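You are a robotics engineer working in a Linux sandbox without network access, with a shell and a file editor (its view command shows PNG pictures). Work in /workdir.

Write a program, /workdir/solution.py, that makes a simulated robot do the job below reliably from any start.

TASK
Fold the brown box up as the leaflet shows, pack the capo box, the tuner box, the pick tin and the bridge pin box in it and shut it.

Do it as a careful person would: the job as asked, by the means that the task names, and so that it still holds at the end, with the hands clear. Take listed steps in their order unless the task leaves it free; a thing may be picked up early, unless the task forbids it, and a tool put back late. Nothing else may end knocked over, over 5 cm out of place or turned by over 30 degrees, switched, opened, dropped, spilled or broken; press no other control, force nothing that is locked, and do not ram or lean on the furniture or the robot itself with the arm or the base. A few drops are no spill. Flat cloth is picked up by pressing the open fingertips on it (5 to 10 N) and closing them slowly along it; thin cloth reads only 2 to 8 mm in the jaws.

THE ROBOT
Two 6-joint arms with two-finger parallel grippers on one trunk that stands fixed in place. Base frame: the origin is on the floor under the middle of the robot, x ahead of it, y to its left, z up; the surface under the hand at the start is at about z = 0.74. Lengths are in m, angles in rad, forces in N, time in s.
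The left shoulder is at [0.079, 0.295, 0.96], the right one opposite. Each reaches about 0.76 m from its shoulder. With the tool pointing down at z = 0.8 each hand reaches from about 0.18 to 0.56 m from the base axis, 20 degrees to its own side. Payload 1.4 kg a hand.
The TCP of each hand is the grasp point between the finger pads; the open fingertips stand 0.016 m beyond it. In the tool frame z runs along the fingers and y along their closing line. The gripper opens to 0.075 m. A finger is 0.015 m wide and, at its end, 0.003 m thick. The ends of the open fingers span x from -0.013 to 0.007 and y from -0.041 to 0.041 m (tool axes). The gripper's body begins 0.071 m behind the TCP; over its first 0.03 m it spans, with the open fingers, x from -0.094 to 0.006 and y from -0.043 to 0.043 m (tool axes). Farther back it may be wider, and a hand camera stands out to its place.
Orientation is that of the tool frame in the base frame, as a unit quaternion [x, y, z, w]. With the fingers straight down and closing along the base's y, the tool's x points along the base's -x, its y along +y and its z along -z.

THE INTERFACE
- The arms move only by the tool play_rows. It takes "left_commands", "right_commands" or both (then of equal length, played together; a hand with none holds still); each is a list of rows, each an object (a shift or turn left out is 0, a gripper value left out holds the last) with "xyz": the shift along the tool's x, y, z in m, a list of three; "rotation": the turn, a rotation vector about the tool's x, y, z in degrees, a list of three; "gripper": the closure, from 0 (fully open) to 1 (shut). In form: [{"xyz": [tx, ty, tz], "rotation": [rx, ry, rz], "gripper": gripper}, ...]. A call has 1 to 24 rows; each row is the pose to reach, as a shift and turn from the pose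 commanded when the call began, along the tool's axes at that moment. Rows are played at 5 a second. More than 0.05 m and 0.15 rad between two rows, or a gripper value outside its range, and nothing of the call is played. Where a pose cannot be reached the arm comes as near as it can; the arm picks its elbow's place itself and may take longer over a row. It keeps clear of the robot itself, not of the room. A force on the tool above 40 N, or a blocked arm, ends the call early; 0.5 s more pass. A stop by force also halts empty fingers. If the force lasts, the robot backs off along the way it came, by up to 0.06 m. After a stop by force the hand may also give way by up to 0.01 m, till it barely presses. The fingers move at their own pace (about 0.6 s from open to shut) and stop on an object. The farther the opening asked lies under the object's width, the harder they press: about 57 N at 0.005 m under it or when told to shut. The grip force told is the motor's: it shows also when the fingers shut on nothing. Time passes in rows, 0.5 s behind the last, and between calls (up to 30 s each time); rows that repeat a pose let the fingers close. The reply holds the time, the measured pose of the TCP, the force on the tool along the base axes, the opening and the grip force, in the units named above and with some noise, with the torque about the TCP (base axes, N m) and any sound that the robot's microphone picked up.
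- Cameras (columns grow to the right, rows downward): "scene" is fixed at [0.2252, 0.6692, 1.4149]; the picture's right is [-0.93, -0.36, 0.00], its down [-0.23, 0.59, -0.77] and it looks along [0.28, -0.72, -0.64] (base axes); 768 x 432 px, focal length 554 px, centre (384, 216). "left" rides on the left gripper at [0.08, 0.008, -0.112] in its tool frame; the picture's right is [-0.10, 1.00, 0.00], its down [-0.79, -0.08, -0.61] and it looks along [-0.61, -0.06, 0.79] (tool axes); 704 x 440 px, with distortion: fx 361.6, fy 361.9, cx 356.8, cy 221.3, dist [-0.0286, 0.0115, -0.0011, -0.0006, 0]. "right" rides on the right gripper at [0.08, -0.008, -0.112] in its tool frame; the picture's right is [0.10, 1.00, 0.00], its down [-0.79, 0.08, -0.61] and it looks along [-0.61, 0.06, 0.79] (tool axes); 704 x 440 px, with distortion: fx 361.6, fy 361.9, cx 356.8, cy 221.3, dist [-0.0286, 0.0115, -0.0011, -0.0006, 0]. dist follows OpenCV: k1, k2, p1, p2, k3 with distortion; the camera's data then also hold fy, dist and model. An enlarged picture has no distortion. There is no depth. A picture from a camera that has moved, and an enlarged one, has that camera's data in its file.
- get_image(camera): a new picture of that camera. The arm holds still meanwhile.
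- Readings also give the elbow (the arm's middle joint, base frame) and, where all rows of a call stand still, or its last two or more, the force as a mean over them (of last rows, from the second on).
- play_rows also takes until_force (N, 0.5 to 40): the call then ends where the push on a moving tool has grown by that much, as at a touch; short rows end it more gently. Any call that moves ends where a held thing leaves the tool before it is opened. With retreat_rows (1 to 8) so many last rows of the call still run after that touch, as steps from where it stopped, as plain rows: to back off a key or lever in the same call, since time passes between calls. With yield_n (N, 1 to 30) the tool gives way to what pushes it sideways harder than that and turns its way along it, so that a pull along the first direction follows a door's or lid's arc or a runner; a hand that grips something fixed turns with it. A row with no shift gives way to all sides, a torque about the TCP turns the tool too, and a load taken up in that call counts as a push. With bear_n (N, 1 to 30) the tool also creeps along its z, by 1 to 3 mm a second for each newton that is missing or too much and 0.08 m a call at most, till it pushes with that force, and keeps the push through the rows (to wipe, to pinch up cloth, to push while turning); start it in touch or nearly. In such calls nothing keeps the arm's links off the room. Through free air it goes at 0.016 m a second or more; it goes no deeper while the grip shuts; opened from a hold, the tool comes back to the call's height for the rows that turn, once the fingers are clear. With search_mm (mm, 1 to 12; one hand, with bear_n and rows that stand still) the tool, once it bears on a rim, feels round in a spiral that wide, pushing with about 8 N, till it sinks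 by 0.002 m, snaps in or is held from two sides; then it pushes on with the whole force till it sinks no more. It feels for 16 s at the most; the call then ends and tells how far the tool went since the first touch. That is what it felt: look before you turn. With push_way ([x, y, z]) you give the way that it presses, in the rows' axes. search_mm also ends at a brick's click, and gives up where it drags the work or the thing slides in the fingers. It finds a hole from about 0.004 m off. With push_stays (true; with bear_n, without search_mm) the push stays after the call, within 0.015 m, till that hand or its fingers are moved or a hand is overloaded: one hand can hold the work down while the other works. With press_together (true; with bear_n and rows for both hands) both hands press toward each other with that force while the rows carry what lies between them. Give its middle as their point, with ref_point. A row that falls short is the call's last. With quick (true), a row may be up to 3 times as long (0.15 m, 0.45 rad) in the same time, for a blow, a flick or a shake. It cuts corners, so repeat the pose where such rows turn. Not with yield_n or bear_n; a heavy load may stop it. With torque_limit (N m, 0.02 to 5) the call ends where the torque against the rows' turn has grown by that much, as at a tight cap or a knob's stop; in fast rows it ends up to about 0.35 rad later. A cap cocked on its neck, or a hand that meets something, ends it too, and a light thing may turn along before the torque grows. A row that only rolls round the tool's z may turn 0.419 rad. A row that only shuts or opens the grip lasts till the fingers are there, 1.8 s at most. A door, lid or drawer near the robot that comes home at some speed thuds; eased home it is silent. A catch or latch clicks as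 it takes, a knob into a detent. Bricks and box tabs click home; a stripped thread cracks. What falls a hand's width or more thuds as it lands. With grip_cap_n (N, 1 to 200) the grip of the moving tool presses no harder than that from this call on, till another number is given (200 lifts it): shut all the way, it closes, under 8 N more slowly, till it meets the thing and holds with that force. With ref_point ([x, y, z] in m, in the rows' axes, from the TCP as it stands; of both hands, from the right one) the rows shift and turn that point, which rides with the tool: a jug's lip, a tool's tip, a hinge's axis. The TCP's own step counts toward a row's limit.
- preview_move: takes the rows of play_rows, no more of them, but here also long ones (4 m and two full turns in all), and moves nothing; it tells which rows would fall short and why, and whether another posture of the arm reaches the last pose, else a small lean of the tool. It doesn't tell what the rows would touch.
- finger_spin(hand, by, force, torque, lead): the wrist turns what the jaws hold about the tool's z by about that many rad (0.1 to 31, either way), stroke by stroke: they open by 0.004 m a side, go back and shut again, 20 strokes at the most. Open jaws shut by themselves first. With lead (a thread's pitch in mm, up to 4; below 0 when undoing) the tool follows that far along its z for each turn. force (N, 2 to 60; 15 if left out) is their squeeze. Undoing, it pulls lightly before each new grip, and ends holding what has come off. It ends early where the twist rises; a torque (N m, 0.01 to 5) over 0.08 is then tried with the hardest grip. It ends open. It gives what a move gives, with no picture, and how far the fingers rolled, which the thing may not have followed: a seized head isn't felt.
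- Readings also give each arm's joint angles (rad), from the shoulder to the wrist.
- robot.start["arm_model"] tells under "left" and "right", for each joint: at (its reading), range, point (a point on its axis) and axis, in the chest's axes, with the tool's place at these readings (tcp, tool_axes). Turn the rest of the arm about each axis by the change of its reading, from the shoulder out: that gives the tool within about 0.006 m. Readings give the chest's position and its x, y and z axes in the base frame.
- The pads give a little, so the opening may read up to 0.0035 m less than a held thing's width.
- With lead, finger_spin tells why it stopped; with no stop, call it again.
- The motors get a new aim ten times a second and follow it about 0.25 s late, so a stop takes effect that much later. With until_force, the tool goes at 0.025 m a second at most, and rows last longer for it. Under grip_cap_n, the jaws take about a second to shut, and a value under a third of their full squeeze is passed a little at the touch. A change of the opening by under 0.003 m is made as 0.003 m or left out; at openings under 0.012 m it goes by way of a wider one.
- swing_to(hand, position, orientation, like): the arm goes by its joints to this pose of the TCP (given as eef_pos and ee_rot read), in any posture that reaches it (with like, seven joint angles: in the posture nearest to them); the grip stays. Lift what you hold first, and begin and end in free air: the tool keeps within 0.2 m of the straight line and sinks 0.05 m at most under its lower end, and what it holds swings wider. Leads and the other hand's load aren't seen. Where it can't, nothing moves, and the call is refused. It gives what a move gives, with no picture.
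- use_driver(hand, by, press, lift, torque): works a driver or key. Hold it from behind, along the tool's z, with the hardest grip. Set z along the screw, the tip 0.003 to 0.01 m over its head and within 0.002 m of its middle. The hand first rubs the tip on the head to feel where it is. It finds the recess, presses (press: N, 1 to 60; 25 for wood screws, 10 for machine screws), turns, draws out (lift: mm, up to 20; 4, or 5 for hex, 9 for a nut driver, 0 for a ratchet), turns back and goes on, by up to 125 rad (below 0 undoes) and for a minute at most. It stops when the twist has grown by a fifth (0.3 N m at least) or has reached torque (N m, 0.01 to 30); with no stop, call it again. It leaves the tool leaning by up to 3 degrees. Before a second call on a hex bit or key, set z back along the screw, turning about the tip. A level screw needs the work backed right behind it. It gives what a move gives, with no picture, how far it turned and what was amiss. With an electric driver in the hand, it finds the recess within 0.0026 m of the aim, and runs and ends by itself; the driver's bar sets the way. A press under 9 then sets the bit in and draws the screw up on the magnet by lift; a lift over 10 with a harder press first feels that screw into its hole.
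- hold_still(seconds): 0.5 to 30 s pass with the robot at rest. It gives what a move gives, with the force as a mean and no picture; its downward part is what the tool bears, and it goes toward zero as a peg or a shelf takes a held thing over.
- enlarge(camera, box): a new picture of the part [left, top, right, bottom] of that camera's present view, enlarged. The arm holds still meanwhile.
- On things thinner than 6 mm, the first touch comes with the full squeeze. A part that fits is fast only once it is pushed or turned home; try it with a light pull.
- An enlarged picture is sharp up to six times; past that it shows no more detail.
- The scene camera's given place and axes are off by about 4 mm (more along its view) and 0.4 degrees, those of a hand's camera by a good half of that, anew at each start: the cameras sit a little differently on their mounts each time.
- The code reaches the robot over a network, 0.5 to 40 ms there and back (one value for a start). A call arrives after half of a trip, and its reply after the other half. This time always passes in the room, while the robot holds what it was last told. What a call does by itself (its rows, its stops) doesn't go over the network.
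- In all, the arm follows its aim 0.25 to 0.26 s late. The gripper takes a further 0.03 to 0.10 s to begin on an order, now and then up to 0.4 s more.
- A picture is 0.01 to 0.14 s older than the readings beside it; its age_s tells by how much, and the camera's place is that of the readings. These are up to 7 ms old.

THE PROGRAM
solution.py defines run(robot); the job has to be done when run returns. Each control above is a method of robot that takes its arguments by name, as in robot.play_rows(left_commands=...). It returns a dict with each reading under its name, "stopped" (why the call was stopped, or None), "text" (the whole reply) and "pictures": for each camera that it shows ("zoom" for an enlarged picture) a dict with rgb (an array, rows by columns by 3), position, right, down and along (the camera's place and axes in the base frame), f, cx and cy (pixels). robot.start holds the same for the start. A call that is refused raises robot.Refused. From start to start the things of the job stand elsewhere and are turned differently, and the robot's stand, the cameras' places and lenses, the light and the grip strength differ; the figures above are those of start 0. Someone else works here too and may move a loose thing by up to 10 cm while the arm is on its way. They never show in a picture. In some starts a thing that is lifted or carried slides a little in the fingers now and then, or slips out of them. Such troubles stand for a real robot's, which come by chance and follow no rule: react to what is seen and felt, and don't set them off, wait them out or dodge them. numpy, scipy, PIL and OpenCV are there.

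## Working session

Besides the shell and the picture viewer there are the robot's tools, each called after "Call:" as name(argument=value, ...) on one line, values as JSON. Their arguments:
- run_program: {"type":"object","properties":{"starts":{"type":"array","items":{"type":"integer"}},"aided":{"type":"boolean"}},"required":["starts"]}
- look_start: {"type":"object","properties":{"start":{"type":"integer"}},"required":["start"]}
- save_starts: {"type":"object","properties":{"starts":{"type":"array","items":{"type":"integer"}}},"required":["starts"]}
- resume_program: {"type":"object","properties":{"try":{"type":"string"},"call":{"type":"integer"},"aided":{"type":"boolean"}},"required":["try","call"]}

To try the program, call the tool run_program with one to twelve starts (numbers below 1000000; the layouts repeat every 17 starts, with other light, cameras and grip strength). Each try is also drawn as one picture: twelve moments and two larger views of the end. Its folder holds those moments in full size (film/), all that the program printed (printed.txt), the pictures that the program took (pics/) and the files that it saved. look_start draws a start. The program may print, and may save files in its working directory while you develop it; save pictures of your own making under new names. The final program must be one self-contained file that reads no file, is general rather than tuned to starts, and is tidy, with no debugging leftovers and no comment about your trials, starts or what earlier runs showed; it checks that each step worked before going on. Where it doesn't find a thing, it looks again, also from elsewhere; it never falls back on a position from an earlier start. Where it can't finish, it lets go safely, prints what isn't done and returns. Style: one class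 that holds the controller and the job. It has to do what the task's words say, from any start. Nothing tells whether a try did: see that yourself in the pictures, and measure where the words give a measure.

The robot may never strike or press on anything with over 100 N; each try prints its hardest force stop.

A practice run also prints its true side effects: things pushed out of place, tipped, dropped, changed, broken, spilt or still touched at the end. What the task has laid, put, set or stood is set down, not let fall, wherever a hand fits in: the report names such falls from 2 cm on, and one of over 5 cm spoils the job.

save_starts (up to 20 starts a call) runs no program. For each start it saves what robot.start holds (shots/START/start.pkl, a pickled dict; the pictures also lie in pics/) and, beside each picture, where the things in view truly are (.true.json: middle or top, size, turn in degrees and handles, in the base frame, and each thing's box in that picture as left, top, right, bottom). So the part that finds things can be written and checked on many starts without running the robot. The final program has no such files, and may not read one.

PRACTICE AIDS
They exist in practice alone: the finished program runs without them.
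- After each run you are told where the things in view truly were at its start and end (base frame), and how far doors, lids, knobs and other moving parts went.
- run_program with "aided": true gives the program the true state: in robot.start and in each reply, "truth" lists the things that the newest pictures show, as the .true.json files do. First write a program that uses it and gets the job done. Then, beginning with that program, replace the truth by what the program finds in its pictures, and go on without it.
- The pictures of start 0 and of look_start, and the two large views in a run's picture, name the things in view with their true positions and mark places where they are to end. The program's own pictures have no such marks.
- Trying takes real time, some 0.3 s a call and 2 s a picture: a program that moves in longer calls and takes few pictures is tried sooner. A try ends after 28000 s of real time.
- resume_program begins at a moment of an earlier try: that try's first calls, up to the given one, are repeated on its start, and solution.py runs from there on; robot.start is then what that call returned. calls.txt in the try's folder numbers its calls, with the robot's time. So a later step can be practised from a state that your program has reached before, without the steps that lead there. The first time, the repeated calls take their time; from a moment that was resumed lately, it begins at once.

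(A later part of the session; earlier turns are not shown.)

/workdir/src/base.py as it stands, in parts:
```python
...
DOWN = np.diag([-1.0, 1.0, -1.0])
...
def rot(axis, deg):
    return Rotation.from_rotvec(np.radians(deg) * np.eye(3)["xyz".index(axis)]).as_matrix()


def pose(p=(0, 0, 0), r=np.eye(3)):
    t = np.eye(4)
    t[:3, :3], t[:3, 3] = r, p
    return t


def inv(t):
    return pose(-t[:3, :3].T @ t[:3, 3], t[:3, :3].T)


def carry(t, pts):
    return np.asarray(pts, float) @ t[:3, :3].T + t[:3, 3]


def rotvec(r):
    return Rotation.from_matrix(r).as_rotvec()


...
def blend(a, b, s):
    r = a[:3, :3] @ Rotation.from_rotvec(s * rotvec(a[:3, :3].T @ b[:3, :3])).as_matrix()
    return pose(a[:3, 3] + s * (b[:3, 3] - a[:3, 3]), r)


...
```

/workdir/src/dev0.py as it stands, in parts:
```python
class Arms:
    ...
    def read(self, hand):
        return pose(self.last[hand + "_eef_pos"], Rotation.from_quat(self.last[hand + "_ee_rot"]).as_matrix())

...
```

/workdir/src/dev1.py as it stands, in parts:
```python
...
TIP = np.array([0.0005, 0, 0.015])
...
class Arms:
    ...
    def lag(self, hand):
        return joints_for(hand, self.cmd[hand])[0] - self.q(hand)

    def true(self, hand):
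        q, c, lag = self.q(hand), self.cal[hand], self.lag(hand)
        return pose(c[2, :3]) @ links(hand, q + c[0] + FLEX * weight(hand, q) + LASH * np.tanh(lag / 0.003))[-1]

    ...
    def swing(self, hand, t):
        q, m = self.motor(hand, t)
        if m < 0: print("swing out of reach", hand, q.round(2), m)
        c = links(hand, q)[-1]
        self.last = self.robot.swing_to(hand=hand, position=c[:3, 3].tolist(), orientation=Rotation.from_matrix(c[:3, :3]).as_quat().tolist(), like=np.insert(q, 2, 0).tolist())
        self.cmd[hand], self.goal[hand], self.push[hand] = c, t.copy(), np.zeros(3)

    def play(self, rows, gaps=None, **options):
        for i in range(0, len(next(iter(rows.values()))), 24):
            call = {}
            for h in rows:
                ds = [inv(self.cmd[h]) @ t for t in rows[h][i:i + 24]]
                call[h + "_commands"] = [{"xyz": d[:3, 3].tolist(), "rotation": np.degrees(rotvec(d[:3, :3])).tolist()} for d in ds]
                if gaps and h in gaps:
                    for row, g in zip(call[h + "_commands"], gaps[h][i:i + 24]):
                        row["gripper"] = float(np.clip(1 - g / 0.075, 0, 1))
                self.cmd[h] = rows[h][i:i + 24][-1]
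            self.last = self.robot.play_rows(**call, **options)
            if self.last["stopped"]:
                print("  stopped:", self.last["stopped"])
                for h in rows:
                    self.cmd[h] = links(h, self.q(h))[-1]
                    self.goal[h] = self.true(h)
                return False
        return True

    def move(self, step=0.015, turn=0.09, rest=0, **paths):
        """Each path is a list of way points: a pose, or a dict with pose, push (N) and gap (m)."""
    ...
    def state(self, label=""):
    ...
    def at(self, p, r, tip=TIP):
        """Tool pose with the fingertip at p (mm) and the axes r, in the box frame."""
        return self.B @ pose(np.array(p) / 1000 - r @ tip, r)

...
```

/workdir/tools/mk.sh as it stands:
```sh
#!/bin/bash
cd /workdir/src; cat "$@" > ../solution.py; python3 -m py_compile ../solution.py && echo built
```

Call:
run_program(starts=[0], aided=true)

```text
start 0: the program ran to its end; ended at 83 s after 60 calls; force stops 0; side effects: spares box is still touched; spares box left side is still touched; picture: runs/008_start0/film.png
truly, at the start (base frame, m): brown box middle [0.412, 0.05, 0.741], turned -84.0 degrees; capo box middle [0.492, 0.26, 0.749], turned -39.0 degrees; brown box inside top [0.414, 0.05, 0.743], turned -84.0 degrees; tuner box middle [0.325, -0.184, 0.749], turned -121.0 degrees; pick tin middle [0.646, 0.278, 0.748], turned -124.0 degrees; bridge pin box middle [0.654, -0.116, 0.748], turned 15.0 degrees; brown box left front ear middle [0.306, 0.148, 0.741], turned to -0.0 degrees (shut 90.0, open 0.0); brown box left side middle [0.4, 0.159, 0.741], turned to 0.0 degrees (shut 90.0, open 0.0); brown box left back ear middle [0.491, 0.169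, 0.741], turned to 0.0 degrees (shut 90.0, open 0.0); brown box front wall middle [0.321, 0.04, 0.741], turned to -0.0 degrees (shut 90.0, open 0.0); patch lead middle [0.353, -0.4, 0.743]; power lead middle [0.353, -0.488, 0.743]; brown box wall top middle [0.295, 0.037, 0.741], turned to -0.0 degrees (shut 90.0, open 0.0); brown box inner wall middle [0.27, 0.034, 0.741], turned to 0.0 degrees (shut 90.0, open 0.0); power lead middle [0.353, -0.312, 0.743]; brown box back wall middle [0.503, 0.06, 0.741], turned to -0.0 degrees (shut 90.0, open 0.0)
truly, at the end (base frame, m): brown box middle [0.412, 0.05, 0.741], turned -84.0 degrees; capo box middle [0.492, 0.26, 0.749], turned -39.0 degrees; brown box inside top [0.414, 0.05, 0.743], turned -84.0 degrees; tuner box middle [0.325, -0.184, 0.749], turned -121.0 degrees; pick tin middle [0.646, 0.278, 0.748], turned -124.0 degrees; bridge pin box middle [0.654, -0.116, 0.748], turned 15.0 degrees; brown box left side middle [0.4, 0.158, 0.745], turned to 9.2 degrees (shut 90.0, open 0.0); brown box front wall middle [0.321, 0.04, 0.741], turned to 0.0 degrees (shut 90.0, open 0.0); brown box right side middle [0.424, -0.059, 0.741], turned to 0.0 degrees (shut 90.0, open 0.0); brown box left front ear middle [0.307, 0.147, 0.745], turned to 0.0 degrees (shut 90.0, open 0.0); brown box left back ear middle [0.491, 0.168, 0.745], turned to 0.0 degrees (shut 90.0, open 0.0); brown box back wall middle [0.503, 0.06, 0.741], turned to 0.0 degrees (shut 90.0, open 0.0); brown box wall top middle [0.295, 0.037, 0.742], turned to -0.0 degrees (shut 90.0, open 0.0); brown box right front ear middle [0.331, -0.069, 0.742], turned to 0.0 degrees (shut 90.0, open 0.0); brown box right back ear middle [0.515, -0.048, 0.741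], turned to 0.0 degrees (shut 90.0, open 0.0); brown box inner wall middle [0.27, 0.034, 0.742], turned to -0.0 degrees (shut 90.0, open 0.0)
truly, parts that move: brown box left front ear turns from 90 (shut) to 0 (open) degrees: -0 at the start, -0 to -0 on the way, 0 at the end; brown box left side turns from 90 (shut) to 0 (open) degrees: 0 at the start, 0 to 9.2 on the way, 9.2 at the end; brown box left back ear turns from 90 (shut) to 0 (open) degrees: 0 at the start, 0 to 0 on the way, 0 at the end; brown box front wall turns from 90 (shut) to 0 (open) degrees: -0 at the start, -0 to -0 on the way, 0 at the end; brown box wall top turns from 90 (shut) to 0 (open) degrees: -0 at the start, -0 to -0 on the way, -0 at the end; brown box inner wall turns from 90 (shut) to 0 (open) degrees: 0 at the start, 0 to 0 on the way, -0 at the end; brown box back wall turns from 90 (shut) to 0 (open) degrees: -0 at the start, -0 to -0 on the way, 0 at the end; brown box left lid wing turns from 90 (shut) to 0 (open) degrees: 0 at the start, 0 to 0 on the way, 0 at the end
3 2 [0.35 0.56 1.2  0.58 1.09 0.92] [0.35 0.51 1.2  0.18 0.68 0.52] [0.35 0.51 1.08 0.18 0.68 0.52] 
-3 2 [-0.01 -1.4  -0.6  -1.5  -1.11 -0.53] [-0.01 -1.12 -0.31 -1.04 -0.6   0.04] [-0.01 -1.   -0.31 -0.81 -0.6   0.04] 
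3 12 [0.29 0.91 0.8  0.81 0.8  0.35] [0.29 0.91 0.68 0.81 0.68 0.12] [0.18 0.91 0.57 0.81 0.68 0.12] 
-3 12 [-0.24 -1.23 -1.   -0.93 -0.88 -0.36] [-0.24 -1.23 -0.94 -0.93 -0.83 -0.25] [-0.13 -1.23 -0.94 -0.93 -0.83 -0.13] 
0.5 1 [ 0.2  -0.73 -0.44 -0.31 -0.33  0.25] 
0.5 1 [ 0.47 -0.23  0.06  0.19  0.12  0.64] 
0.5 1 [0.4  0.27 0.5  0.57 0.62 0.85] 
0.5 1 [0.5  0.71 0.71 0.9  0.89 0.55] 
0.5 1 [0.37 0.98 0.81 0.77 0.87 0.82] 
0.5 1 [0.35 0.68 1.2  0.41 0.8  0.63] 
0 10 4 edge [ -2.4 114.8   5. ] [-2.3, 0.6, -0.4]
    [ -1.4 114.8   5.5] [0.0]    [  1.3 113.9   7. ] [0.0]    [  2.1 112.9  11.8] [0.0]    [  3.1 111.8  18.6] [0.0]
 t=49 box [0.412, 0.05, 0.741] -84.0 tilt 0 ls=0 fw=0 lbe=0 rs=0 bw=0 lfe=0 wt=0 rfe=0 rbe=0 iw=0
0.075 8 4 edge [ -1.4 128.6   0.4] [-3.8, 4.7, 1.5]
    [ -1.8 129.4   0.8] [1.0]    [ -1.3 129.3   1.5] [1.2]    [ -1.5 129.2   3. ] [2.8]    [  3.1 110.6  15.2] [1.3]
 t=60 box [0.412, 0.05, 0.741] -84.0 tilt 0 ls=1 fw=0 rs=0 bw=0 lbe=0 lfe=0 wt=0 rfe=0 rbe=0 iw=0
0 10 8 edge [ -2.  127.6   0.5] [-2.2, 8.5, 1.7]
    [ -2.  127.5   1.3] [0.1]    [ -1.9 127.4   2.7] [2.2]    [ 1.5 94.9 18.4] [0.9]    [ 8.6 92.2 23.1] [0.9]
 t=72 box [0.412, 0.05, 0.741] -84.0 tilt 0 ls=0 lbe=0 fw=0 rs=0 bw=0 lfe=0 wt=0 rfe=0 rbe=0 iw=0
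0.075 8 8 edge [ -3.7 127.2  -0. ] [-4.5, 8.4, 0.0]
    [ -3.2 127.6   0.4] [0.1]    [ -3.6 127.1   1. ] [1.0]    [ -2.5 127.    3.6] [3.4]    [ -3.3 126.8   7.5] [9.0]
 t=83 box [0.412, 0.05, 0.741] -84.0 tilt 0 ls=9 fw=0 rs=0 lfe=0 lbe=0 bw=0 wt=0 rfe=0 rbe=0 iw=0
```

```bash
cd /workdir; head -12 runs/008_start0/printed.txt
```

```text
3 2 [0.35 0.56 1.2  0.58 1.09 0.92] [0.35 0.51 1.2  0.18 0.68 0.52] [0.35 0.51 1.08 0.18 0.68 0.52] 
-3 2 [-0.01 -1.4  -0.6  -1.5  -1.11 -0.53] [-0.01 -1.12 -0.31 -1.04 -0.6   0.04] [-0.01 -1.   -0.31 -0.81 -0.6   0.04] 
3 12 [0.29 0.91 0.8  0.81 0.8  0.35] [0.29 0.91 0.68 0.81 0.68 0.12] [0.18 0.91 0.57 0.81 0.68 0.12] 
-3 12 [-0.24 -1.23 -1.   -0.93 -0.88 -0.36] [-0.24 -1.23 -0.94 -0.93 -0.83 -0.25] [-0.13 -1.23 -0.94 -0.93 -0.83 -0.13] 
0.5 1 [ 0.2  -0.73 -0.44 -0.31 -0.33  0.25] 
0.5 1 [ 0.47 -0.23  0.06  0.19  0.12  0.64] 
0.5 1 [0.4  0.27 0.5  0.57 0.62 0.85] 
0.5 1 [0.5  0.71 0.71 0.9  0.89 0.55] 
0.5 1 [0.37 0.98 0.81 0.77 0.87 0.82] 
0.5 1 [0.35 0.68 1.2  0.41 0.8  0.63] 
0 10 4 edge [ -2.4 114.8   5. ] [-2.3, 0.6, -0.4]
    [ -1.4 114.8   5.5] [0.0]    [  1.3 113.9   7. ] [0.0]    [  2.1 112.9  11.8] [0.0]    [  3.1 111.8  18.6] [0.0]
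```

```bash
cd /workdir && cat > src/exp5.py <<'EOF'

def run(robot):
    np.set_printoptions(suppress=True, linewidth=150)
    try:
        print("can read:", len(open("/workdir/src/base.py").read()))
    except Exception as e:
        print("cannot read", e)
    a = Arms(robot)
    a.B = pose((0.412, 0.05, 0.74), rot("z", 6.2))
    side = lambda: [t["now"] for t in a.last["truth"] if t["name"].endswith("left side")][0]
    RR = rot("x", 25) @ rot("y", -15) @ DOWN
    a.swing("right", a.at((0, -10, 60), RR))
    RL = rot("x", -8) @ DOWN
    tip = TIP + (0, 0.0375, 0)
    a.swing("left", a.at((0, 138, 50), RL, tip))
    a.move(right=dict(pose=a.at((0, -10, 15), RR), gap=0), left=a.at((0, 138, 15), RL, tip), rest=1)
    a.move(right=a.at((0, -10, 3), RR), left=a.at((0, 138, 1), RL, tip), step=0.005, rest=1)
    a.move(right=dict(push=(0, 0, -14)), left=dict(push=(0, 0, -2)), rest=1)
    N = 8
    a.move(left=dict(pose=a.at((0, 130, 0), RL, tip), push=a.B[:3, :3] @ (0, -N, -1)), step=0.002, rest=2)
    def arc(ang, N, up):
        c, s = np.cos(np.radians(ang)), np.sin(np.radians(ang))
        return dict(pose=a.at((0, 86.5 + 43.5 * c, 43.5 * s), RL, tip), push=a.B[:3, :3] @ (0, -N * c - up * s, up * c - N * s))
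    def tell(l, tip=TIP):
        print(l, "side", side(), (carry(inv(a.B) @ a.true("left"), tip) * 1000).round(1), np.degrees(a.lag("left")).round(1), a.last["left_force"])
    a.move(left=[arc(2, 8, 2), arc(10, 8, 2), arc(20, 7, 2)], step=0.003); tell("20", tip)
    a.move(left=[arc(30, 5, 2), arc(45, 3, 2)], step=0.003); tell("45", tip)
    a.move(left=dict(pose=a.at((0, 105, 25), RL, tip), push=(0, 0, 0)), step=0.003, rest=2); tell("push", tip)
    a.move(left=dict(pose=a.at((0, 140, 25), RL, tip), push=(0, 0, 0)), step=0.008, rest=2); tell("off", tip)
    a.move(left=[a.at((0, 140, 60), RL, tip)])
    RL = rot("x", -35) @ DOWN
    a.move(left=[dict(pose=a.at((0, 145, 50), RL), gap=0), a.at((0, 145, 8), RL)])
    def on(ang, r=33, off=3.5):
        c, s = np.cos(np.radians(ang)), np.sin(np.radians(ang))
        return a.at((0, 86.5 + r * c + off * s, 1.4 + r * s - off * c), RL)
    a.move(left=on(20))
    for top in (60, 90, 110, 130, 150, 170):
        a.move(left=[on(x) for x in range(int(side()) // 10 * 10, top + 1, 10)], step=0.008, rest=2); tell("to %d" % top)
        a.move(left=[on(x) for x in range(top, max(top - 80, 10), -10)], step=0.008); tell("   back")
        a.last = robot.hold_still(seconds=3); print("    later", side())
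    a.state()
EOF
tools/mk.sh base.py dev1.py exp5.py
```

```text
built
```

Call:
run_program(starts=[0], aided=true)

```text
start 0: the program ran to its end; ended at 79 s after 32 calls; force stops 0; side effects: spares box is still touched; picture: runs/009_start0/film.png
truly, at the start (base frame, m): brown box middle [0.412, 0.05, 0.741], turned -84.0 degrees; capo box middle [0.492, 0.26, 0.749], turned -39.0 degrees; brown box inside top [0.414, 0.05, 0.743], turned -84.0 degrees; tuner box middle [0.325, -0.184, 0.749], turned -121.0 degrees; pick tin middle [0.646, 0.278, 0.748], turned -124.0 degrees; bridge pin box middle [0.654, -0.116, 0.748], turned 15.0 degrees; brown box left front ear middle [0.306, 0.148, 0.741], turned to -0.0 degrees (shut 90.0, open 0.0); brown box left side middle [0.4, 0.159, 0.741], turned to 0.0 degrees (shut 90.0, open 0.0); brown box left back ear middle [0.491, 0.169, 0.741], turned to 0.0 degrees (shut 90.0, open 0.0); brown box front wall middle [0.321, 0.04, 0.741], turned to -0.0 degrees (shut 90.0, open 0.0); patch lead middle [0.353, -0.4, 0.743]; power lead middle [0.353, -0.488, 0.743]; brown box wall top middle [0.295, 0.037, 0.741], turned to -0.0 degrees (shut 90.0, open 0.0); brown box inner wall middle [0.27, 0.034, 0.741], turned to 0.0 degrees (shut 90.0, open 0.0); power lead middle [0.353, -0.312, 0.743]; brown box back wall middle [0.503, 0.06, 0.741], turned to -0.0 degrees (shut 90.0, open 0.0)
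truly, at the end (base frame, m): brown box middle [0.412, 0.05, 0.741], turned -84.0 degrees; capo box middle [0.492, 0.26, 0.749], turned -39.0 degrees; brown box inside top [0.414, 0.05, 0.743], turned -84.0 degrees; tuner box middle [0.325, -0.184, 0.749], turned -121.0 degrees; pick tin middle [0.646, 0.278, 0.748], turned -124.0 degrees; bridge pin box middle [0.654, -0.116, 0.748], turned 15.0 degrees; brown box left side middle [0.4, 0.159, 0.741], turned to 0.0 degrees (shut 90.0, open 0.0); brown box front wall middle [0.321, 0.04, 0.741], turned to 0.0 degrees (shut 90.0, open 0.0); brown box right side middle [0.424, -0.058, 0.741], turned to 0.0 degrees (shut 90.0, open 0.0); brown box back wall middle [0.503, 0.06, 0.741], turned to 0.0 degrees (shut 90.0, open 0.0); brown box left back ear middle [0.491, 0.168, 0.742], turned to 0.1 degrees (shut 90.0, open 0.0); brown box left front ear middle [0.306, 0.148, 0.742], turned to 0.0 degrees (shut 90.0, open 0.0); brown box wall top middle [0.295, 0.037, 0.742], turned to -0.0 degrees (shut 90.0, open 0.0); brown box right front ear middle [0.331, -0.069, 0.742], turned to 0.0 degrees (shut 90.0, open 0.0); brown box right back ear middle [0.515, -0.048, 0.742], turned to 0.0 degrees (shut 90.0, open 0.0); brown box inner wall middle [0.27, 0.034, 0.742], turned to -0.0 degrees (shut 90.0, open 0.0)
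truly, parts that move: brown box left front ear turns from 90 (shut) to 0 (open) degrees: -0 at the start, -0 to -0 on the way, 0 at the end; brown box left side turns from 90 (shut) to 0 (open) degrees: 0 at the start, 0 to 6.9 on the way, 0 at the end; brown box left back ear turns from 90 (shut) to 0 (open) degrees: 0 at the start, 0 to 0.1 on the way, 0.1 at the end; brown box front wall turns from 90 (shut) to 0 (open) degrees: -0 at the start, -0 to -0 on the way, 0 at the end; brown box wall top turns from 90 (shut) to 0 (open) degrees: -0 at the start, -0 to -0 on the way, -0 at the end; brown box inner wall turns from 90 (shut) to 0 (open) degrees: 0 at the start, 0 to 0 on the way, -0 at the end; brown box back wall turns from 90 (shut) to 0 (open) degrees: -0 at the start, -0 to -0 on the way, 0 at the end; brown box right side turns from 90 (shut) to 0 (open) degrees: 0 at the start, 0 to 0 on the way, 0 at the end
can read: 2719
20 side 6.9 [ -1.6 127.1   6.3] [ 2.1 -2.6 -1.9 -2.5 -5.4  2.5] [-0.8, 7.6, -3.1]
45 side 0.3 [ 0.8 96.7 27.2] [ 0.2 -1.5 -1.3  1.3  0.8  0.7] [-0.4, 0.5, -2.2]
push side 0.3 [  1.8 103.1  27.1] [ 0.2  1.1 -0.8  0.5  0.7  0.5] [-2.6, 2.4, 0.1]
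off side 0.3 [ -1.9 138.2  23. ] [-0.2 -1.4  0.8 -0.7 -0.1 -0.5] [3.1, -0.6, -1.1]
to 60 side 0.0 [ -2.7 108.2  24.4] [ 0.3 -1.2 -0.8  0.5  0.4  0.4] [-0.3, -0.6, -2.7]
   back side 0.0 [ -1.7 118.7   9.5] [-0.4  1.   0.5 -0.8 -0.5 -0.5] [0.5, -0.1, 1.3]
    later 0.0
to 90 side 0.0 [-1.3 90.  30.6] [ 0.1 -1.2 -0.3 -0.2  0.5  0.5] [0.9, 0.6, 0.4]
   back side 0.0 [ -0.8 119.9   9.7] [-0.2  1.1  0.5 -0.8 -0.8 -0.6] [0.5, -0.2, 1.9]
    later 0.0
to 110 side 0.0 [-4.6 80.2 31.7] [ 0.1  0.5 -1.  -0.5  0.4  0.3] [-1.4, 0.9, -0.5]
   back side 0.0 [ -0.8 114.   20.6] [-0.4  1.1  0.6 -0.8 -0.8 -0.7] [-0.8, 0.4, 0.9]
    later 0.0
to 130 side 0.0 [-1.8 68.4 31. ] [ 0.1  1.  -0.7 -0.7  0.5  0.6] [-3.2, 0.7, 0.3]
   back side 0.0 [  2.3 104.7  29.2] [-0.5  1.   0.9  0.4 -1.2 -0.8] [0.0, 0.1, 1.0]
    later 0.0
to 150 side 0.0 [-0.3 60.8 23.4] [ 0.2  1.  -0.6 -0.6  0.5  0.4] [-2.7, 0.3, 0.6]
   back side 0.0 [-0.4 95.1 30.6] [-0.4 -1.   0.7  0.8 -1.  -0.8] [2.7, -0.3, -0.6]
    later 0.0
to 170 side 0.0 [-1.5 54.8 12.9] [ 0.1  0.9 -0.8 -0.5  0.4  0.3] [-2.4, 0.9, 1.2]
   back side 0.0 [ 0.4 84.3 32.4] [-0.3 -1.5  0.7  0.7 -1.  -0.8] [3.8, -0.4, -1.5]
    later 0.0
 t=79 box [0.412, 0.05, 0.741] -84.0 tilt 0 ls=0 fw=0 rs=0 bw=0 lbe=0 lfe=0 wt=0 rfe=0 rbe=0 iw=0
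```

```bash
cd /workdir && cat > src/exp6.py <<'EOF'

def run(robot):
    np.set_printoptions(suppress=True, linewidth=150)
    a = Arms(robot)
    a.B = pose((0.412, 0.05, 0.74), rot("z", 6.2))
    side = lambda: [t["now"] for t in a.last["truth"] if t["name"].endswith("left side")][0]
    RR = rot("x", 25) @ rot("y", -15) @ DOWN
    a.swing("right", a.at((0, -10, 60), RR))
    RL = rot("x", -8) @ DOWN
    tip = TIP + (0, 0.0375, 0)
    a.swing("left", a.at((0, 138, 50), RL, tip))
    a.move(right=dict(pose=a.at((0, -10, 15), RR), gap=0), left=a.at((0, 138, 15), RL, tip), rest=1)
    a.move(right=a.at((0, -10, 3), RR), left=a.at((0, 138, 1), RL, tip), step=0.005, rest=1)
    a.move(right=dict(push=(0, 0, -18)), left=dict(push=(0, 0, -3)), rest=1)
    def tell(l, tip=TIP):
        p = carry(inv(a.B) @ a.true("left"), tip) * 1000
        print(l, "side", side(), p.round(1), "slip %.1f" % (p[2] - 43.5 * np.sin(np.radians(side()))), a.B[:3, :3].T.dot(a.last["left_force"]).round(1), np.degrees(rotvec(a.true("left")[:3, :3] @ a.goal["left"][:3, :3].T)).round(1))
        return p
    N = 12
    a.move(left=dict(pose=a.at((0, 130, 0), RL, tip), push=a.B[:3, :3] @ (0, -3, -3)), step=0.002)
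    tell("touch", tip)
    a.move(left=dict(push=a.B[:3, :3] @ (0, -N, -3)), right=dict(push=a.B[:3, :3] @ (0, 4, -18)), rest=1)
    tell("press", tip)
    for z in range(0, 50, 2):
        th = np.radians(side())
        a.move(left=dict(pose=a.at((0, 86.5 + 43.5 * np.cos(th), z), RL, tip), push=a.B[:3, :3] @ (0, -N * np.cos(th), -N * np.sin(th))), step=0.003)
        p = tell(z, tip)
        if p[2] - 43.5 * np.sin(np.radians(side())) > 6 or side() > 45: break
    a.state()
    robot.get_image(camera="left")
EOF
tools/mk.sh base.py dev1.py exp6.py
```

```text
built
```

Call:
run_program(starts=[0], aided=true)

```text
start 0: the program ran to its end; ended at 21 s after 22 calls; force stops 0; side effects: spares box is still touched; picture: runs/010_start0/film.png
truly, at the start (base frame, m): brown box middle [0.412, 0.05, 0.741], turned -84.0 degrees; capo box middle [0.492, 0.26, 0.749], turned -39.0 degrees; brown box inside top [0.414, 0.05, 0.743], turned -84.0 degrees; tuner box middle [0.325, -0.184, 0.749], turned -121.0 degrees; pick tin middle [0.646, 0.278, 0.748], turned -124.0 degrees; bridge pin box middle [0.654, -0.116, 0.748], turned 15.0 degrees; brown box left front ear middle [0.306, 0.148, 0.741], turned to -0.0 degrees (shut 90.0, open 0.0); brown box left side middle [0.4, 0.159, 0.741], turned to 0.0 degrees (shut 90.0, open 0.0); brown box left back ear middle [0.491, 0.169, 0.741], turned to 0.0 degrees (shut 90.0, open 0.0); brown box front wall middle [0.321, 0.04, 0.741], turned to -0.0 degrees (shut 90.0, open 0.0); patch lead middle [0.353, -0.4, 0.743]; power lead middle [0.353, -0.488, 0.743]; brown box wall top middle [0.295, 0.037, 0.741], turned to -0.0 degrees (shut 90.0, open 0.0); brown box inner wall middle [0.27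, 0.034, 0.741], turned to 0.0 degrees (shut 90.0, open 0.0); power lead middle [0.353, -0.312, 0.743]; brown box back wall middle [0.503, 0.06, 0.741], turned to -0.0 degrees (shut 90.0, open 0.0)
truly, at the end (base frame, m): brown box middle [0.412, 0.05, 0.741], turned -84.0 degrees; capo box middle [0.492, 0.26, 0.749], turned -39.0 degrees; brown box inside top [0.414, 0.05, 0.743], turned -84.0 degrees; tuner box middle [0.325, -0.184, 0.749], turned -121.0 degrees; pick tin middle [0.646, 0.278, 0.748], turned -124.0 degrees; bridge pin box middle [0.654, -0.116, 0.748], turned 15.0 degrees; brown box left side middle [0.4, 0.159, 0.741], turned to 0.0 degrees (shut 90.0, open 0.0); brown box front wall middle [0.321, 0.04, 0.741], turned to 0.0 degrees (shut 90.0, open 0.0); brown box right side middle [0.424, -0.058, 0.741], turned to 0.0 degrees (shut 90.0, open 0.0); brown box back wall middle [0.503, 0.06, 0.741], turned to 0.0 degrees (shut 90.0, open 0.0); brown box left back ear middle [0.491, 0.168, 0.741], turned to 0.0 degrees (shut 90.0, open 0.0); brown box wall top middle [0.295, 0.037, 0.742], turned to -0.0 degrees (shut 90.0, open 0.0); brown box right front ear middle [0.331, -0.069, 0.742], turned to 0.0 degrees (shut 90.0, open 0.0); brown box left front ear middle [0.306, 0.148, 0.742], turned to -0.0 degrees (shut 90.0, open 0.0); brown box right back ear middle [0.515, -0.048, 0.742], turned to 0.0 degrees (shut 90.0, open 0.0); brown box inner wall middle [0.27, 0.034, 0.742], turned to -0.0 degrees (shut 90.0, open 0.0)
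truly, parts that move: brown box left front ear turns from 90 (shut) to 0 (open) degrees: -0 at the start, -0 to -0 on the way, -0 at the end; brown box left side turns from 90 (shut) to 0 (open) degrees: 0 at the start, 0 to 12.7 on the way, 0 at the end; brown box left back ear turns from 90 (shut) to 0 (open) degrees: 0 at the start, 0 to 0 on the way, 0 at the end; brown box front wall turns from 90 (shut) to 0 (open) degrees: -0 at the start, -0 to -0 on the way, 0 at the end; brown box wall top turns from 90 (shut) to 0 (open) degrees: -0 at the start, -0 to -0 on the way, -0 at the end; brown box inner wall turns from 90 (shut) to 0 (open) degrees: 0 at the start, 0 to 0 on the way, -0 at the end; brown box back wall turns from 90 (shut) to 0 (open) degrees: -0 at the start, -0 to -0 on the way, 0 at the end; brown box right side turns from 90 (shut) to 0 (open) degrees: 0 at the start, 0 to 0 on the way, 0 at the end
touch side 0.0 [ -1.1 129.7  -0.7] slip -0.7 [-3.5  3.3  3.1] [-0.1  0.2 -0.1]
press side 0.0 [ -1.6 126.9  -1.1] slip -1.1 [-0.5  9.8  2.5] [-0.6  0.2 -0.2]
0 side 0.0 [ -1.3 126.7  -0.5] slip -0.5 [ 0.8  9.4 -0.9] [-0.6  0.1 -0.1]
2 side 0.1 [ -1.4 126.7   0.3] slip 0.2 [ 0.1  9.6 -2.4] [-0.6  0.1 -0.1]
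4 side 0.2 [ -0.6 126.4   0.6] slip 0.4 [-1.3  8.  -2.1] [-0.7  0.  -0.1]
6 side 0.3 [ -1.1 126.6   0.7] slip 0.4 [-0.3  9.  -3.3] [-0.6  0.1 -0.1]
8 side 3.0 [ -0.8 126.5   2.4] slip 0.2 [ 0.3  8.4 -3.4] [-0.7  0.  -0.1]
10 side 3.4 [ -0.9 126.5   3.2] slip 0.6 [-1.   9.1 -4.4] [-0.7  0.  -0.1]
12 side 4.8 [ -1.2 126.6   4. ] slip 0.3 [-1.8  8.1 -3.5] [-0.7  0.1 -0.1]
14 side 6.3 [ -1.4 126.3   5.3] slip 0.5 [-1.2  8.8 -3.2] [-0.8  0.1 -0.1]
16 side 7.3 [ -1.5 126.4   6. ] slip 0.5 [-1.4  8.4 -3.7] [-0.8  0.1 -0.1]
18 side 8.3 [ -1.  126.2   7.1] slip 0.9 [-1.6  8.6 -3.4] [-0.8  0.1 -0.1]
20 side 10.3 [ -1.  126.1   8.4] slip 0.6 [-0.6  8.6 -4. ] [-0.7  0.2 -0.1]
22 side 12.2 [ -0.9 125.7   9.8] slip 0.6 [-0.   7.3 -4. ] [-0.9  0.1 -0.1]
24 side 12.7 [ -1.  125.7  10.6] slip 1.0 [-0.5  8.6 -4.6] [-0.9  0.1 -0.1]
26 side 0.0 [10.  79.5 29.2] slip 29.2 [ 0.4 -1.7 -0.2] [-9.1 -3.4 -1.6]
 t=21 box [0.412, 0.05, 0.741] -84.0 tilt 0 ls=0 fw=0 rs=0 bw=0 lbe=0 wt=0 rfe=0 lfe=0 rbe=0 iw=0
```

```bash
cd /workdir && cat >> src/dev1.py <<'EOF'


def save(a, name):
    import pickle
    pickle.dump({k: v for k, v in vars(a).items() if k not in ("robot", "last")}, open("state_%s.pkl" % name, "wb"))
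    print("saved", name, "at t=%.1f" % a.last["time"])


def load(a, path):
    import pickle
    vars(a).update(pickle.load(open("/workdir/runs/" + path, "rb")))


def angle(a, name):
    return ([t["now"] for t in a.last["truth"] if t["name"].endswith(name)] + [np.nan])[0]

EOF
cat > src/exp7.py <<'EOF'

def run(robot):
    np.set_printoptions(suppress=True, linewidth=150)
    a = Arms(robot)
    a.B = pose((0.412, 0.05, 0.74), rot("z", 6.2))
    ear = lambda: angle(a, "left front ear")
    RR = rot("x", 25) @ rot("y", -15) @ DOWN
    a.swing("right", a.at((0, -10, 60), RR))
    RL = rot("y", -8) @ rot("z", -90) @ DOWN
    tip = TIP + (0, -0.0375, 0)
    print(RL @ (0, 1, 0))
    a.swing("left", a.at((-131, 104, 50), RL, tip))
    a.move(right=dict(pose=a.at((0, -10, 15), RR), gap=0), left=a.at((-131, 104, 15), RL, tip), rest=1)
    a.move(right=a.at((0, -10, 3), RR), left=a.at((-131, 104, 1), RL, tip), step=0.005, rest=1)
    a.move(right=dict(push=(0, 0, -18)), left=dict(push=(0, 0, -3)), rest=1)
    def tell(l, tip=TIP):
        p = carry(inv(a.B) @ a.true("left"), tip) * 1000
        print(l, "ear", ear(), "side", angle(a, "left side"), p.round(1), "slip %.1f" % (p[2] - 57.6 * np.sin(np.radians(ear()))), a.B[:3, :3].T.dot(a.last["left_force"]).round(1))
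        return p
    N = 5
    a.move(left=dict(pose=a.at((-123.3, 104, 0), RL, tip), push=a.B[:3, :3] @ (3, 0, -3)), step=0.002)
    tell("touch", tip)
    a.move(left=dict(push=a.B[:3, :3] @ (N, 0, -3)), rest=1)
    tell("press", tip)
    for z in range(0, 70, 4):
        th = np.radians(ear())
        a.move(left=dict(pose=a.at((-65.7 - 57.6 * np.cos(th), 104, z), RL, tip), push=a.B[:3, :3] @ (N * np.cos(th), 0, -N * np.sin(th) * 0.7)), step=0.003)
        p = tell(z, tip)
        if p[2] - 57.6 * np.sin(np.radians(ear())) > 6 or ear() > 40: break
    a.state()
    save(a, "a")
    robot.get_image(camera="left")
EOF
sed -i 's/tip = TIP + (0, -0.0375, 0)/tip = TIP + (0, -0.0375 * np.sign((RL @ (0, 1, 0))[0]), 0)/' src/exp7.py
tools/mk.sh base.py dev1.py exp7.py
```

```text
built
```

Call:
run_program(starts=[0], aided=true)

```text
start 0: the program ran to its end; ended at 18 s after 17 calls; force stops 0; side effects: spares box is still touched; picture: runs/011_start0/film.png
truly, at the start (base frame, m): brown box middle [0.412, 0.05, 0.741], turned -84.0 degrees; capo box middle [0.492, 0.26, 0.749], turned -39.0 degrees; brown box inside top [0.414, 0.05, 0.743], turned -84.0 degrees; tuner box middle [0.325, -0.184, 0.749], turned -121.0 degrees; pick tin middle [0.646, 0.278, 0.748], turned -124.0 degrees; bridge pin box middle [0.654, -0.116, 0.748], turned 15.0 degrees; brown box left front ear middle [0.306, 0.148, 0.741], turned to -0.0 degrees (shut 90.0, open 0.0); brown box left side middle [0.4, 0.159, 0.741], turned to 0.0 degrees (shut 90.0, open 0.0); brown box left back ear middle [0.491, 0.169, 0.741], turned to 0.0 degrees (shut 90.0, open 0.0); brown box front wall middle [0.321, 0.04, 0.741], turned to -0.0 degrees (shut 90.0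, open 0.0); patch lead middle [0.353, -0.4, 0.743]; power lead middle [0.353, -0.488, 0.743]; brown box wall top middle [0.295, 0.037, 0.741], turned to -0.0 degrees (shut 90.0, open 0.0); brown box inner wall middle [0.27, 0.034, 0.741], turned to 0.0 degrees (shut 90.0, open 0.0); power lead middle [0.353, -0.312, 0.743]; brown box back wall middle [0.503, 0.06, 0.741], turned to -0.0 degrees (shut 90.0, open 0.0)
truly, at the end (base frame, m): brown box middle [0.412, 0.05, 0.741], turned -84.0 degrees; capo box middle [0.492, 0.26, 0.749], turned -39.0 degrees; brown box inside top [0.414, 0.05, 0.743], turned -84.0 degrees; pick tin middle [0.646, 0.278, 0.748], turned -124.0 degrees; bridge pin box middle [0.654, -0.116, 0.748], turned 15.0 degrees; brown box left front ear middle [0.307, 0.148, 0.745], turned to 6.4 degrees (shut 90.0, open 0.0); brown box left side middle [0.4, 0.159, 0.742], turned to 0.1 degrees (shut 90.0, open 0.0); brown box front wall middle [0.321, 0.04, 0.741], turned to 0.0 degrees (shut 90.0, open 0.0); brown box right side middle [0.424, -0.058, 0.741], turned to 0.0 degrees (shut 90.0, open 0.0); brown box back wall middle [0.504, 0.06, 0.741], turned to 0.0 degrees (shut 90.0, open 0.0); brown box wall top middle [0.295, 0.037, 0.742], turned to -0.0 degrees (shut 90.0, open 0.0); brown box right front ear middle [0.331, -0.069, 0.742], turned to 0.0 degrees (shut 90.0, open 0.0); brown box inner wall middle [0.27, 0.034, 0.742], turned to -0.0 degrees (shut 90.0, open 0.0); brown box right back ear middle [0.515, -0.048, 0.741], turned to 0.0 degrees (shut 90.0, open 0.0); brown box left back ear middle [0.491, 0.169, 0.742], turned to 0.0 degrees (shut 90.0, open 0.0); brown box lid middle [0.589, 0.07, 0.742], turned to -0.0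 degrees (shut 90.0, open 0.0)
truly, parts that move: brown box left front ear turns from 90 (shut) to 0 (open) degrees: -0 at the start, -0 to 25.2 on the way, 6.4 at the end; brown box left side turns from 90 (shut) to 0 (open) degrees: 0 at the start, 0 to 0.3 on the way, 0.1 at the end; brown box left back ear turns from 90 (shut) to 0 (open) degrees: 0 at the start, 0 to 0 on the way, 0 at the end; brown box front wall turns from 90 (shut) to 0 (open) degrees: -0 at the start, -0 to -0 on the way, 0 at the end; brown box wall top turns from 90 (shut) to 0 (open) degrees: -0 at the start, -0 to -0 on the way, -0 at the end; brown box inner wall turns from 90 (shut) to 0 (open) degrees: 0 at the start, 0 to 0 on the way, -0 at the end; brown box back wall turns from 90 (shut) to 0 (open) degrees: -0 at the start, -0 to -0 on the way, 0 at the end; brown box right side turns from 90 (shut) to 0 (open) degrees: 0 at the start, 0 to 0 on the way, 0 at the end
[0.99026807 0.         0.1391731 ]
touch ear 0.0 side 0.0 [-128.3  105.1    0.2] slip 0.2 [-4.8  1.   4. ]
press ear 0.0 side 0.0 [-122.5  104.7    0.5] slip 0.5 [-5.3  1.2  1.3]
0 ear -0.0 side 0.0 [-122.6  104.9    0.3] slip 0.3 [-3.8  0.6 -0.2]
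4 ear 1.2 side 0.0 [-123.   104.5    1.9] slip 0.7 [-2.9  1.5 -2.5]
8 ear 4.5 side 0.0 [-122.5  103.8    5.4] slip 0.9 [-4.4  0.7 -2. ]
12 ear 9.4 side 0.0 [-121.9  105.1   10.4] slip 1.0 [-4.2  0.9 -2. ]
16 ear 13.0 side 0.1 [-121.7  104.3   13.8] slip 0.8 [-3.7  1.3 -1. ]
20 ear 17.9 side 0.1 [-120.   105.1   18.6] slip 0.9 [-4.7  0.7 -2.3]
24 ear 21.9 side 0.2 [-118.6  104.5   22.6] slip 1.1 [-3.7  0.6 -1.8]
28 ear 25.2 side 0.3 [-117.3  104.7   25.9] slip 1.3 [-4.2  0.3 -0.7]
32 ear 6.4 side 0.1 [-100.9   93.9   32.9] slip 26.5 [-0.1 -0.5 -1. ]
 t=18 box [0.412, 0.05, 0.741] -84.0 tilt 0 lfe=6 ls=0 fw=0 rs=0 bw=0 wt=0 rfe=0 iw=0 rbe=0 lbe=0
saved a at t=18.3
```

```bash
cd /workdir && tail -3 runs/011_start0/calls.txt && cat > src/exp8.py <<'EOF'

def run(robot):
    np.set_printoptions(suppress=True, linewidth=150)
    a = Arms(robot)
    load(a, "011_start0/state_a.pkl")
    ear = lambda: angle(a, "left front ear")
    side = lambda: angle(a, "left side")
    def tell(l, tip=TIP):
        p = carry(inv(a.B) @ a.true("left"), tip) * 1000
        print(l, "ear", ear(), "side", side(), p.round(1), a.B[:3, :3].T.dot(a.last["left_force"]).round(1))
    RL = rot("x", -40) @ DOWN
    tip = TIP + (0, 0.0375, 0)
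    a.move(left=dict(pose=pose((0, 0, 0.03)) @ a.goal["left"], push=(0, 0, 0)), right=dict(push=(0, 0, -10)))
    a.move(left=a.at((-112, 140, 30), RL, tip), turn=0.14)
    a.move(left=a.at((-112, 140, 2), RL, tip), step=0.008)
    a.move(left=dict(push=(0, 0, -1.5)))
    tell("beside", tip)
    a.move(left=a.at((-112, 118, 2), RL, tip), step=0.004)
    tell("under", tip)
    for u in (-90, -70, -50, -20):
        a.move(left=dict(pose=a.at((u, 118, 3), RL, tip), push=(0, 0, 0)), step=0.006)
        tell("slide", tip)
    robot.get_image(camera="left")
    def on(ang, R, r=33, off=1.4, tip=TIP):
        c, s = np.cos(np.radians(ang)), np.sin(np.radians(ang))
        return a.at((0, 86.5 + r * c + off * s, 1.4 + r * s - off * c), R, tip)
    for x in (15, 30, 45, 60, 75):
        a.move(left=on(x, RL, tip=tip), step=0.005); tell(x, tip)
    a.move(left=a.at((0, 140, 25), RL, tip)); tell("off", tip)
    a.move(left=[a.at((0, 140, 60), RL, tip)])
    RL = rot("x", -35) @ DOWN
    a.move(left=[dict(pose=a.at((0, 145, 60), RL), gap=0), a.at((0, 145, 20), RL)])
    for top in (90, 110, 130, 150, 170):
        a.move(left=[on(x, RL, off=3.5) for x in range(int(side()) // 10 * 10, top + 1, 10)], step=0.008, rest=1); tell("to %d" % top)
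        a.move(left=[on(x, RL, off=3.5) for x in range(top - 20, top - 81, -20)], step=0.015); tell("   back")
        a.last = robot.hold_still(seconds=3); print("    later", side())
    a.last = robot.hold_still(seconds=15); print("    later", side())
    a.state()
    save(a, "b")
EOF
tools/mk.sh base.py dev1.py exp8.py
```

```text
15 17.3 s play_rows
16 18.3 s play_rows
17 18.3 s get_image
built
```

Call:
resume_program(try="011_start0", call=17, aided=true)

```text
start 0: the program crashed; ended at 20 s after 2 calls; force stops 0; side effects: spares box is still touched; picture: runs/012_start0/film.png
truly, at the start (base frame, m): brown box middle [0.412, 0.05, 0.741], turned -84.0 degrees; capo box middle [0.492, 0.26, 0.749], turned -39.0 degrees; brown box inside top [0.414, 0.05, 0.743], turned -84.0 degrees; tuner box middle [0.325, -0.184, 0.749], turned -121.0 degrees; pick tin middle [0.646, 0.278, 0.748], turned -124.0 degrees; bridge pin box middle [0.654, -0.116, 0.748], turned 15.0 degrees; brown box left front ear middle [0.306, 0.148, 0.741], turned to -0.0 degrees (shut 90.0, open 0.0); brown box left side middle [0.4, 0.159, 0.741], turned to 0.0 degrees (shut 90.0, open 0.0); brown box left back ear middle [0.491, 0.169, 0.741], turned to 0.0 degrees (shut 90.0, open 0.0); brown box front wall middle [0.321, 0.04, 0.741], turned to -0.0 degrees (shut 90.0, open 0.0); patch lead middle [0.353, -0.4, 0.743]; power lead middle [0.353, -0.488, 0.743]; brown box wall top middle [0.295, 0.037, 0.741], turned to -0.0 degrees (shut 90.0, open 0.0); brown box inner wall middle [0.27, 0.034, 0.741], turned to 0.0 degrees (shut 90.0, open 0.0); power lead middle [0.353, -0.312, 0.743]; brown box back wall middle [0.503, 0.06, 0.741], turned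 to -0.0 degrees (shut 90.0, open 0.0)
truly, at the end (base frame, m): brown box middle [0.412, 0.05, 0.741], turned -84.0 degrees; capo box middle [0.492, 0.26, 0.749], turned -39.0 degrees; brown box inside top [0.414, 0.05, 0.743], turned -84.0 degrees; pick tin middle [0.646, 0.278, 0.748], turned -124.0 degrees; bridge pin box middle [0.654, -0.116, 0.748], turned 15.0 degrees; brown box left front ear middle [0.307, 0.148, 0.745], turned to 6.4 degrees (shut 90.0, open 0.0); brown box front wall middle [0.321, 0.04, 0.741], turned to 0.0 degrees (shut 90.0, open 0.0); brown box right side middle [0.424, -0.058, 0.741], turned to 0.0 degrees (shut 90.0, open 0.0); brown box back wall middle [0.504, 0.06, 0.741], turned to 0.0 degrees (shut 90.0, open 0.0); brown box left side middle [0.4, 0.159, 0.742], turned to 0.1 degrees (shut 90.0, open 0.0); brown box wall top middle [0.295, 0.037, 0.742], turned to -0.0 degrees (shut 90.0, open 0.0); brown box right front ear middle [0.331, -0.069, 0.742], turned to 0.0 degrees (shut 90.0, open 0.0); brown box right back ear middle [0.515, -0.048, 0.742], turned to 0.0 degrees (shut 90.0, open 0.0); brown box inner wall middle [0.27, 0.034, 0.742], turned to -0.0 degrees (shut 90.0, open 0.0); brown box left back ear middle [0.491, 0.169, 0.742], turned to 0.0 degrees (shut 90.0, open 0.0); brown box lid middle [0.589, 0.07, 0.742], turned to -0.0 degrees (shut 90.0, open 0.0)
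truly, parts that move: brown box left front ear turns from 90 (shut) to 0 (open) degrees: -0 at the start, -0 to 25.2 on the way, 6.4 at the end; brown box left side turns from 90 (shut) to 0 (open) degrees: 0 at the start, 0 to 0.3 on the way, 0.1 at the end; brown box left back ear turns from 90 (shut) to 0 (open) degrees: 0 at the start, 0 to 0 on the way, 0 at the end; brown box front wall turns from 90 (shut) to 0 (open) degrees: -0 at the start, -0 to -0 on the way, 0 at the end; brown box wall top turns from 90 (shut) to 0 (open) degrees: -0 at the start, -0 to -0 on the way, -0 at the end; brown box inner wall turns from 90 (shut) to 0 (open) degrees: 0 at the start, 0 to 0 on the way, -0 at the end; brown box back wall turns from 90 (shut) to 0 (open) degrees: -0 at the start, -0 to -0 on the way, 0 at the end; brown box right side turns from 90 (shut) to 0 (open) degrees: 0 at the start, 0 to 0 on the way, 0 at the end
Traceback (most recent call last):
  File "solution.py", line 260, in run
    a.move(left=a.at((-112, 140, 30), RL, tip), turn=0.14)
    ~~~~~~^^^^^^^^^^^^^^^^^^^^^^^^^^^^^^^^^^^^^^^^^^^^^^^^
  File "solution.py", line 196, in move
    return self.play(rows, gaps)
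           ~~~~~~~~~^^^^^^^^^^^^
  File "solution.py", line 152, in play
    self.last = self.robot.play_rows(**call, **options)
                ~~~~~~~~~~~~~~~~~~~~^^^^^^^^^^^^^^^^^^^
Refused: row 1 steps farther than a row can; nothing moved
```

```bash
cd /workdir && python3 - <<'EOF'
s=open('src/dev1.py').read()
s=s.replace("""    def play(self, rows, gaps=None, **options):
""","""    def play(self, rows, gaps=None, **options):
        gaps, k = gaps or {}, 0
        while k < len(next(iter(rows.values()))):
            steps = [inv(r[k - 1] if k else self.cmd[h]) @ r[k] for h, r in rows.items()]
            if max(max(np.linalg.norm(d[:3, 3]) / 0.048, np.linalg.norm(rotvec(d[:3, :3])) / 0.147) for d in steps) < 1:
                k += 1
                continue
            for h, r in rows.items():
                r.insert(k, blend(r[k - 1] if k else self.cmd[h], r[k], 0.5))
            for g in gaps.values():
                g.insert(k, g[max(k - 1, 0)])
""")
open('src/dev1.py','w').write(s)
EOF
tools/mk.sh base.py dev1.py exp8.py
```

```text
built
```

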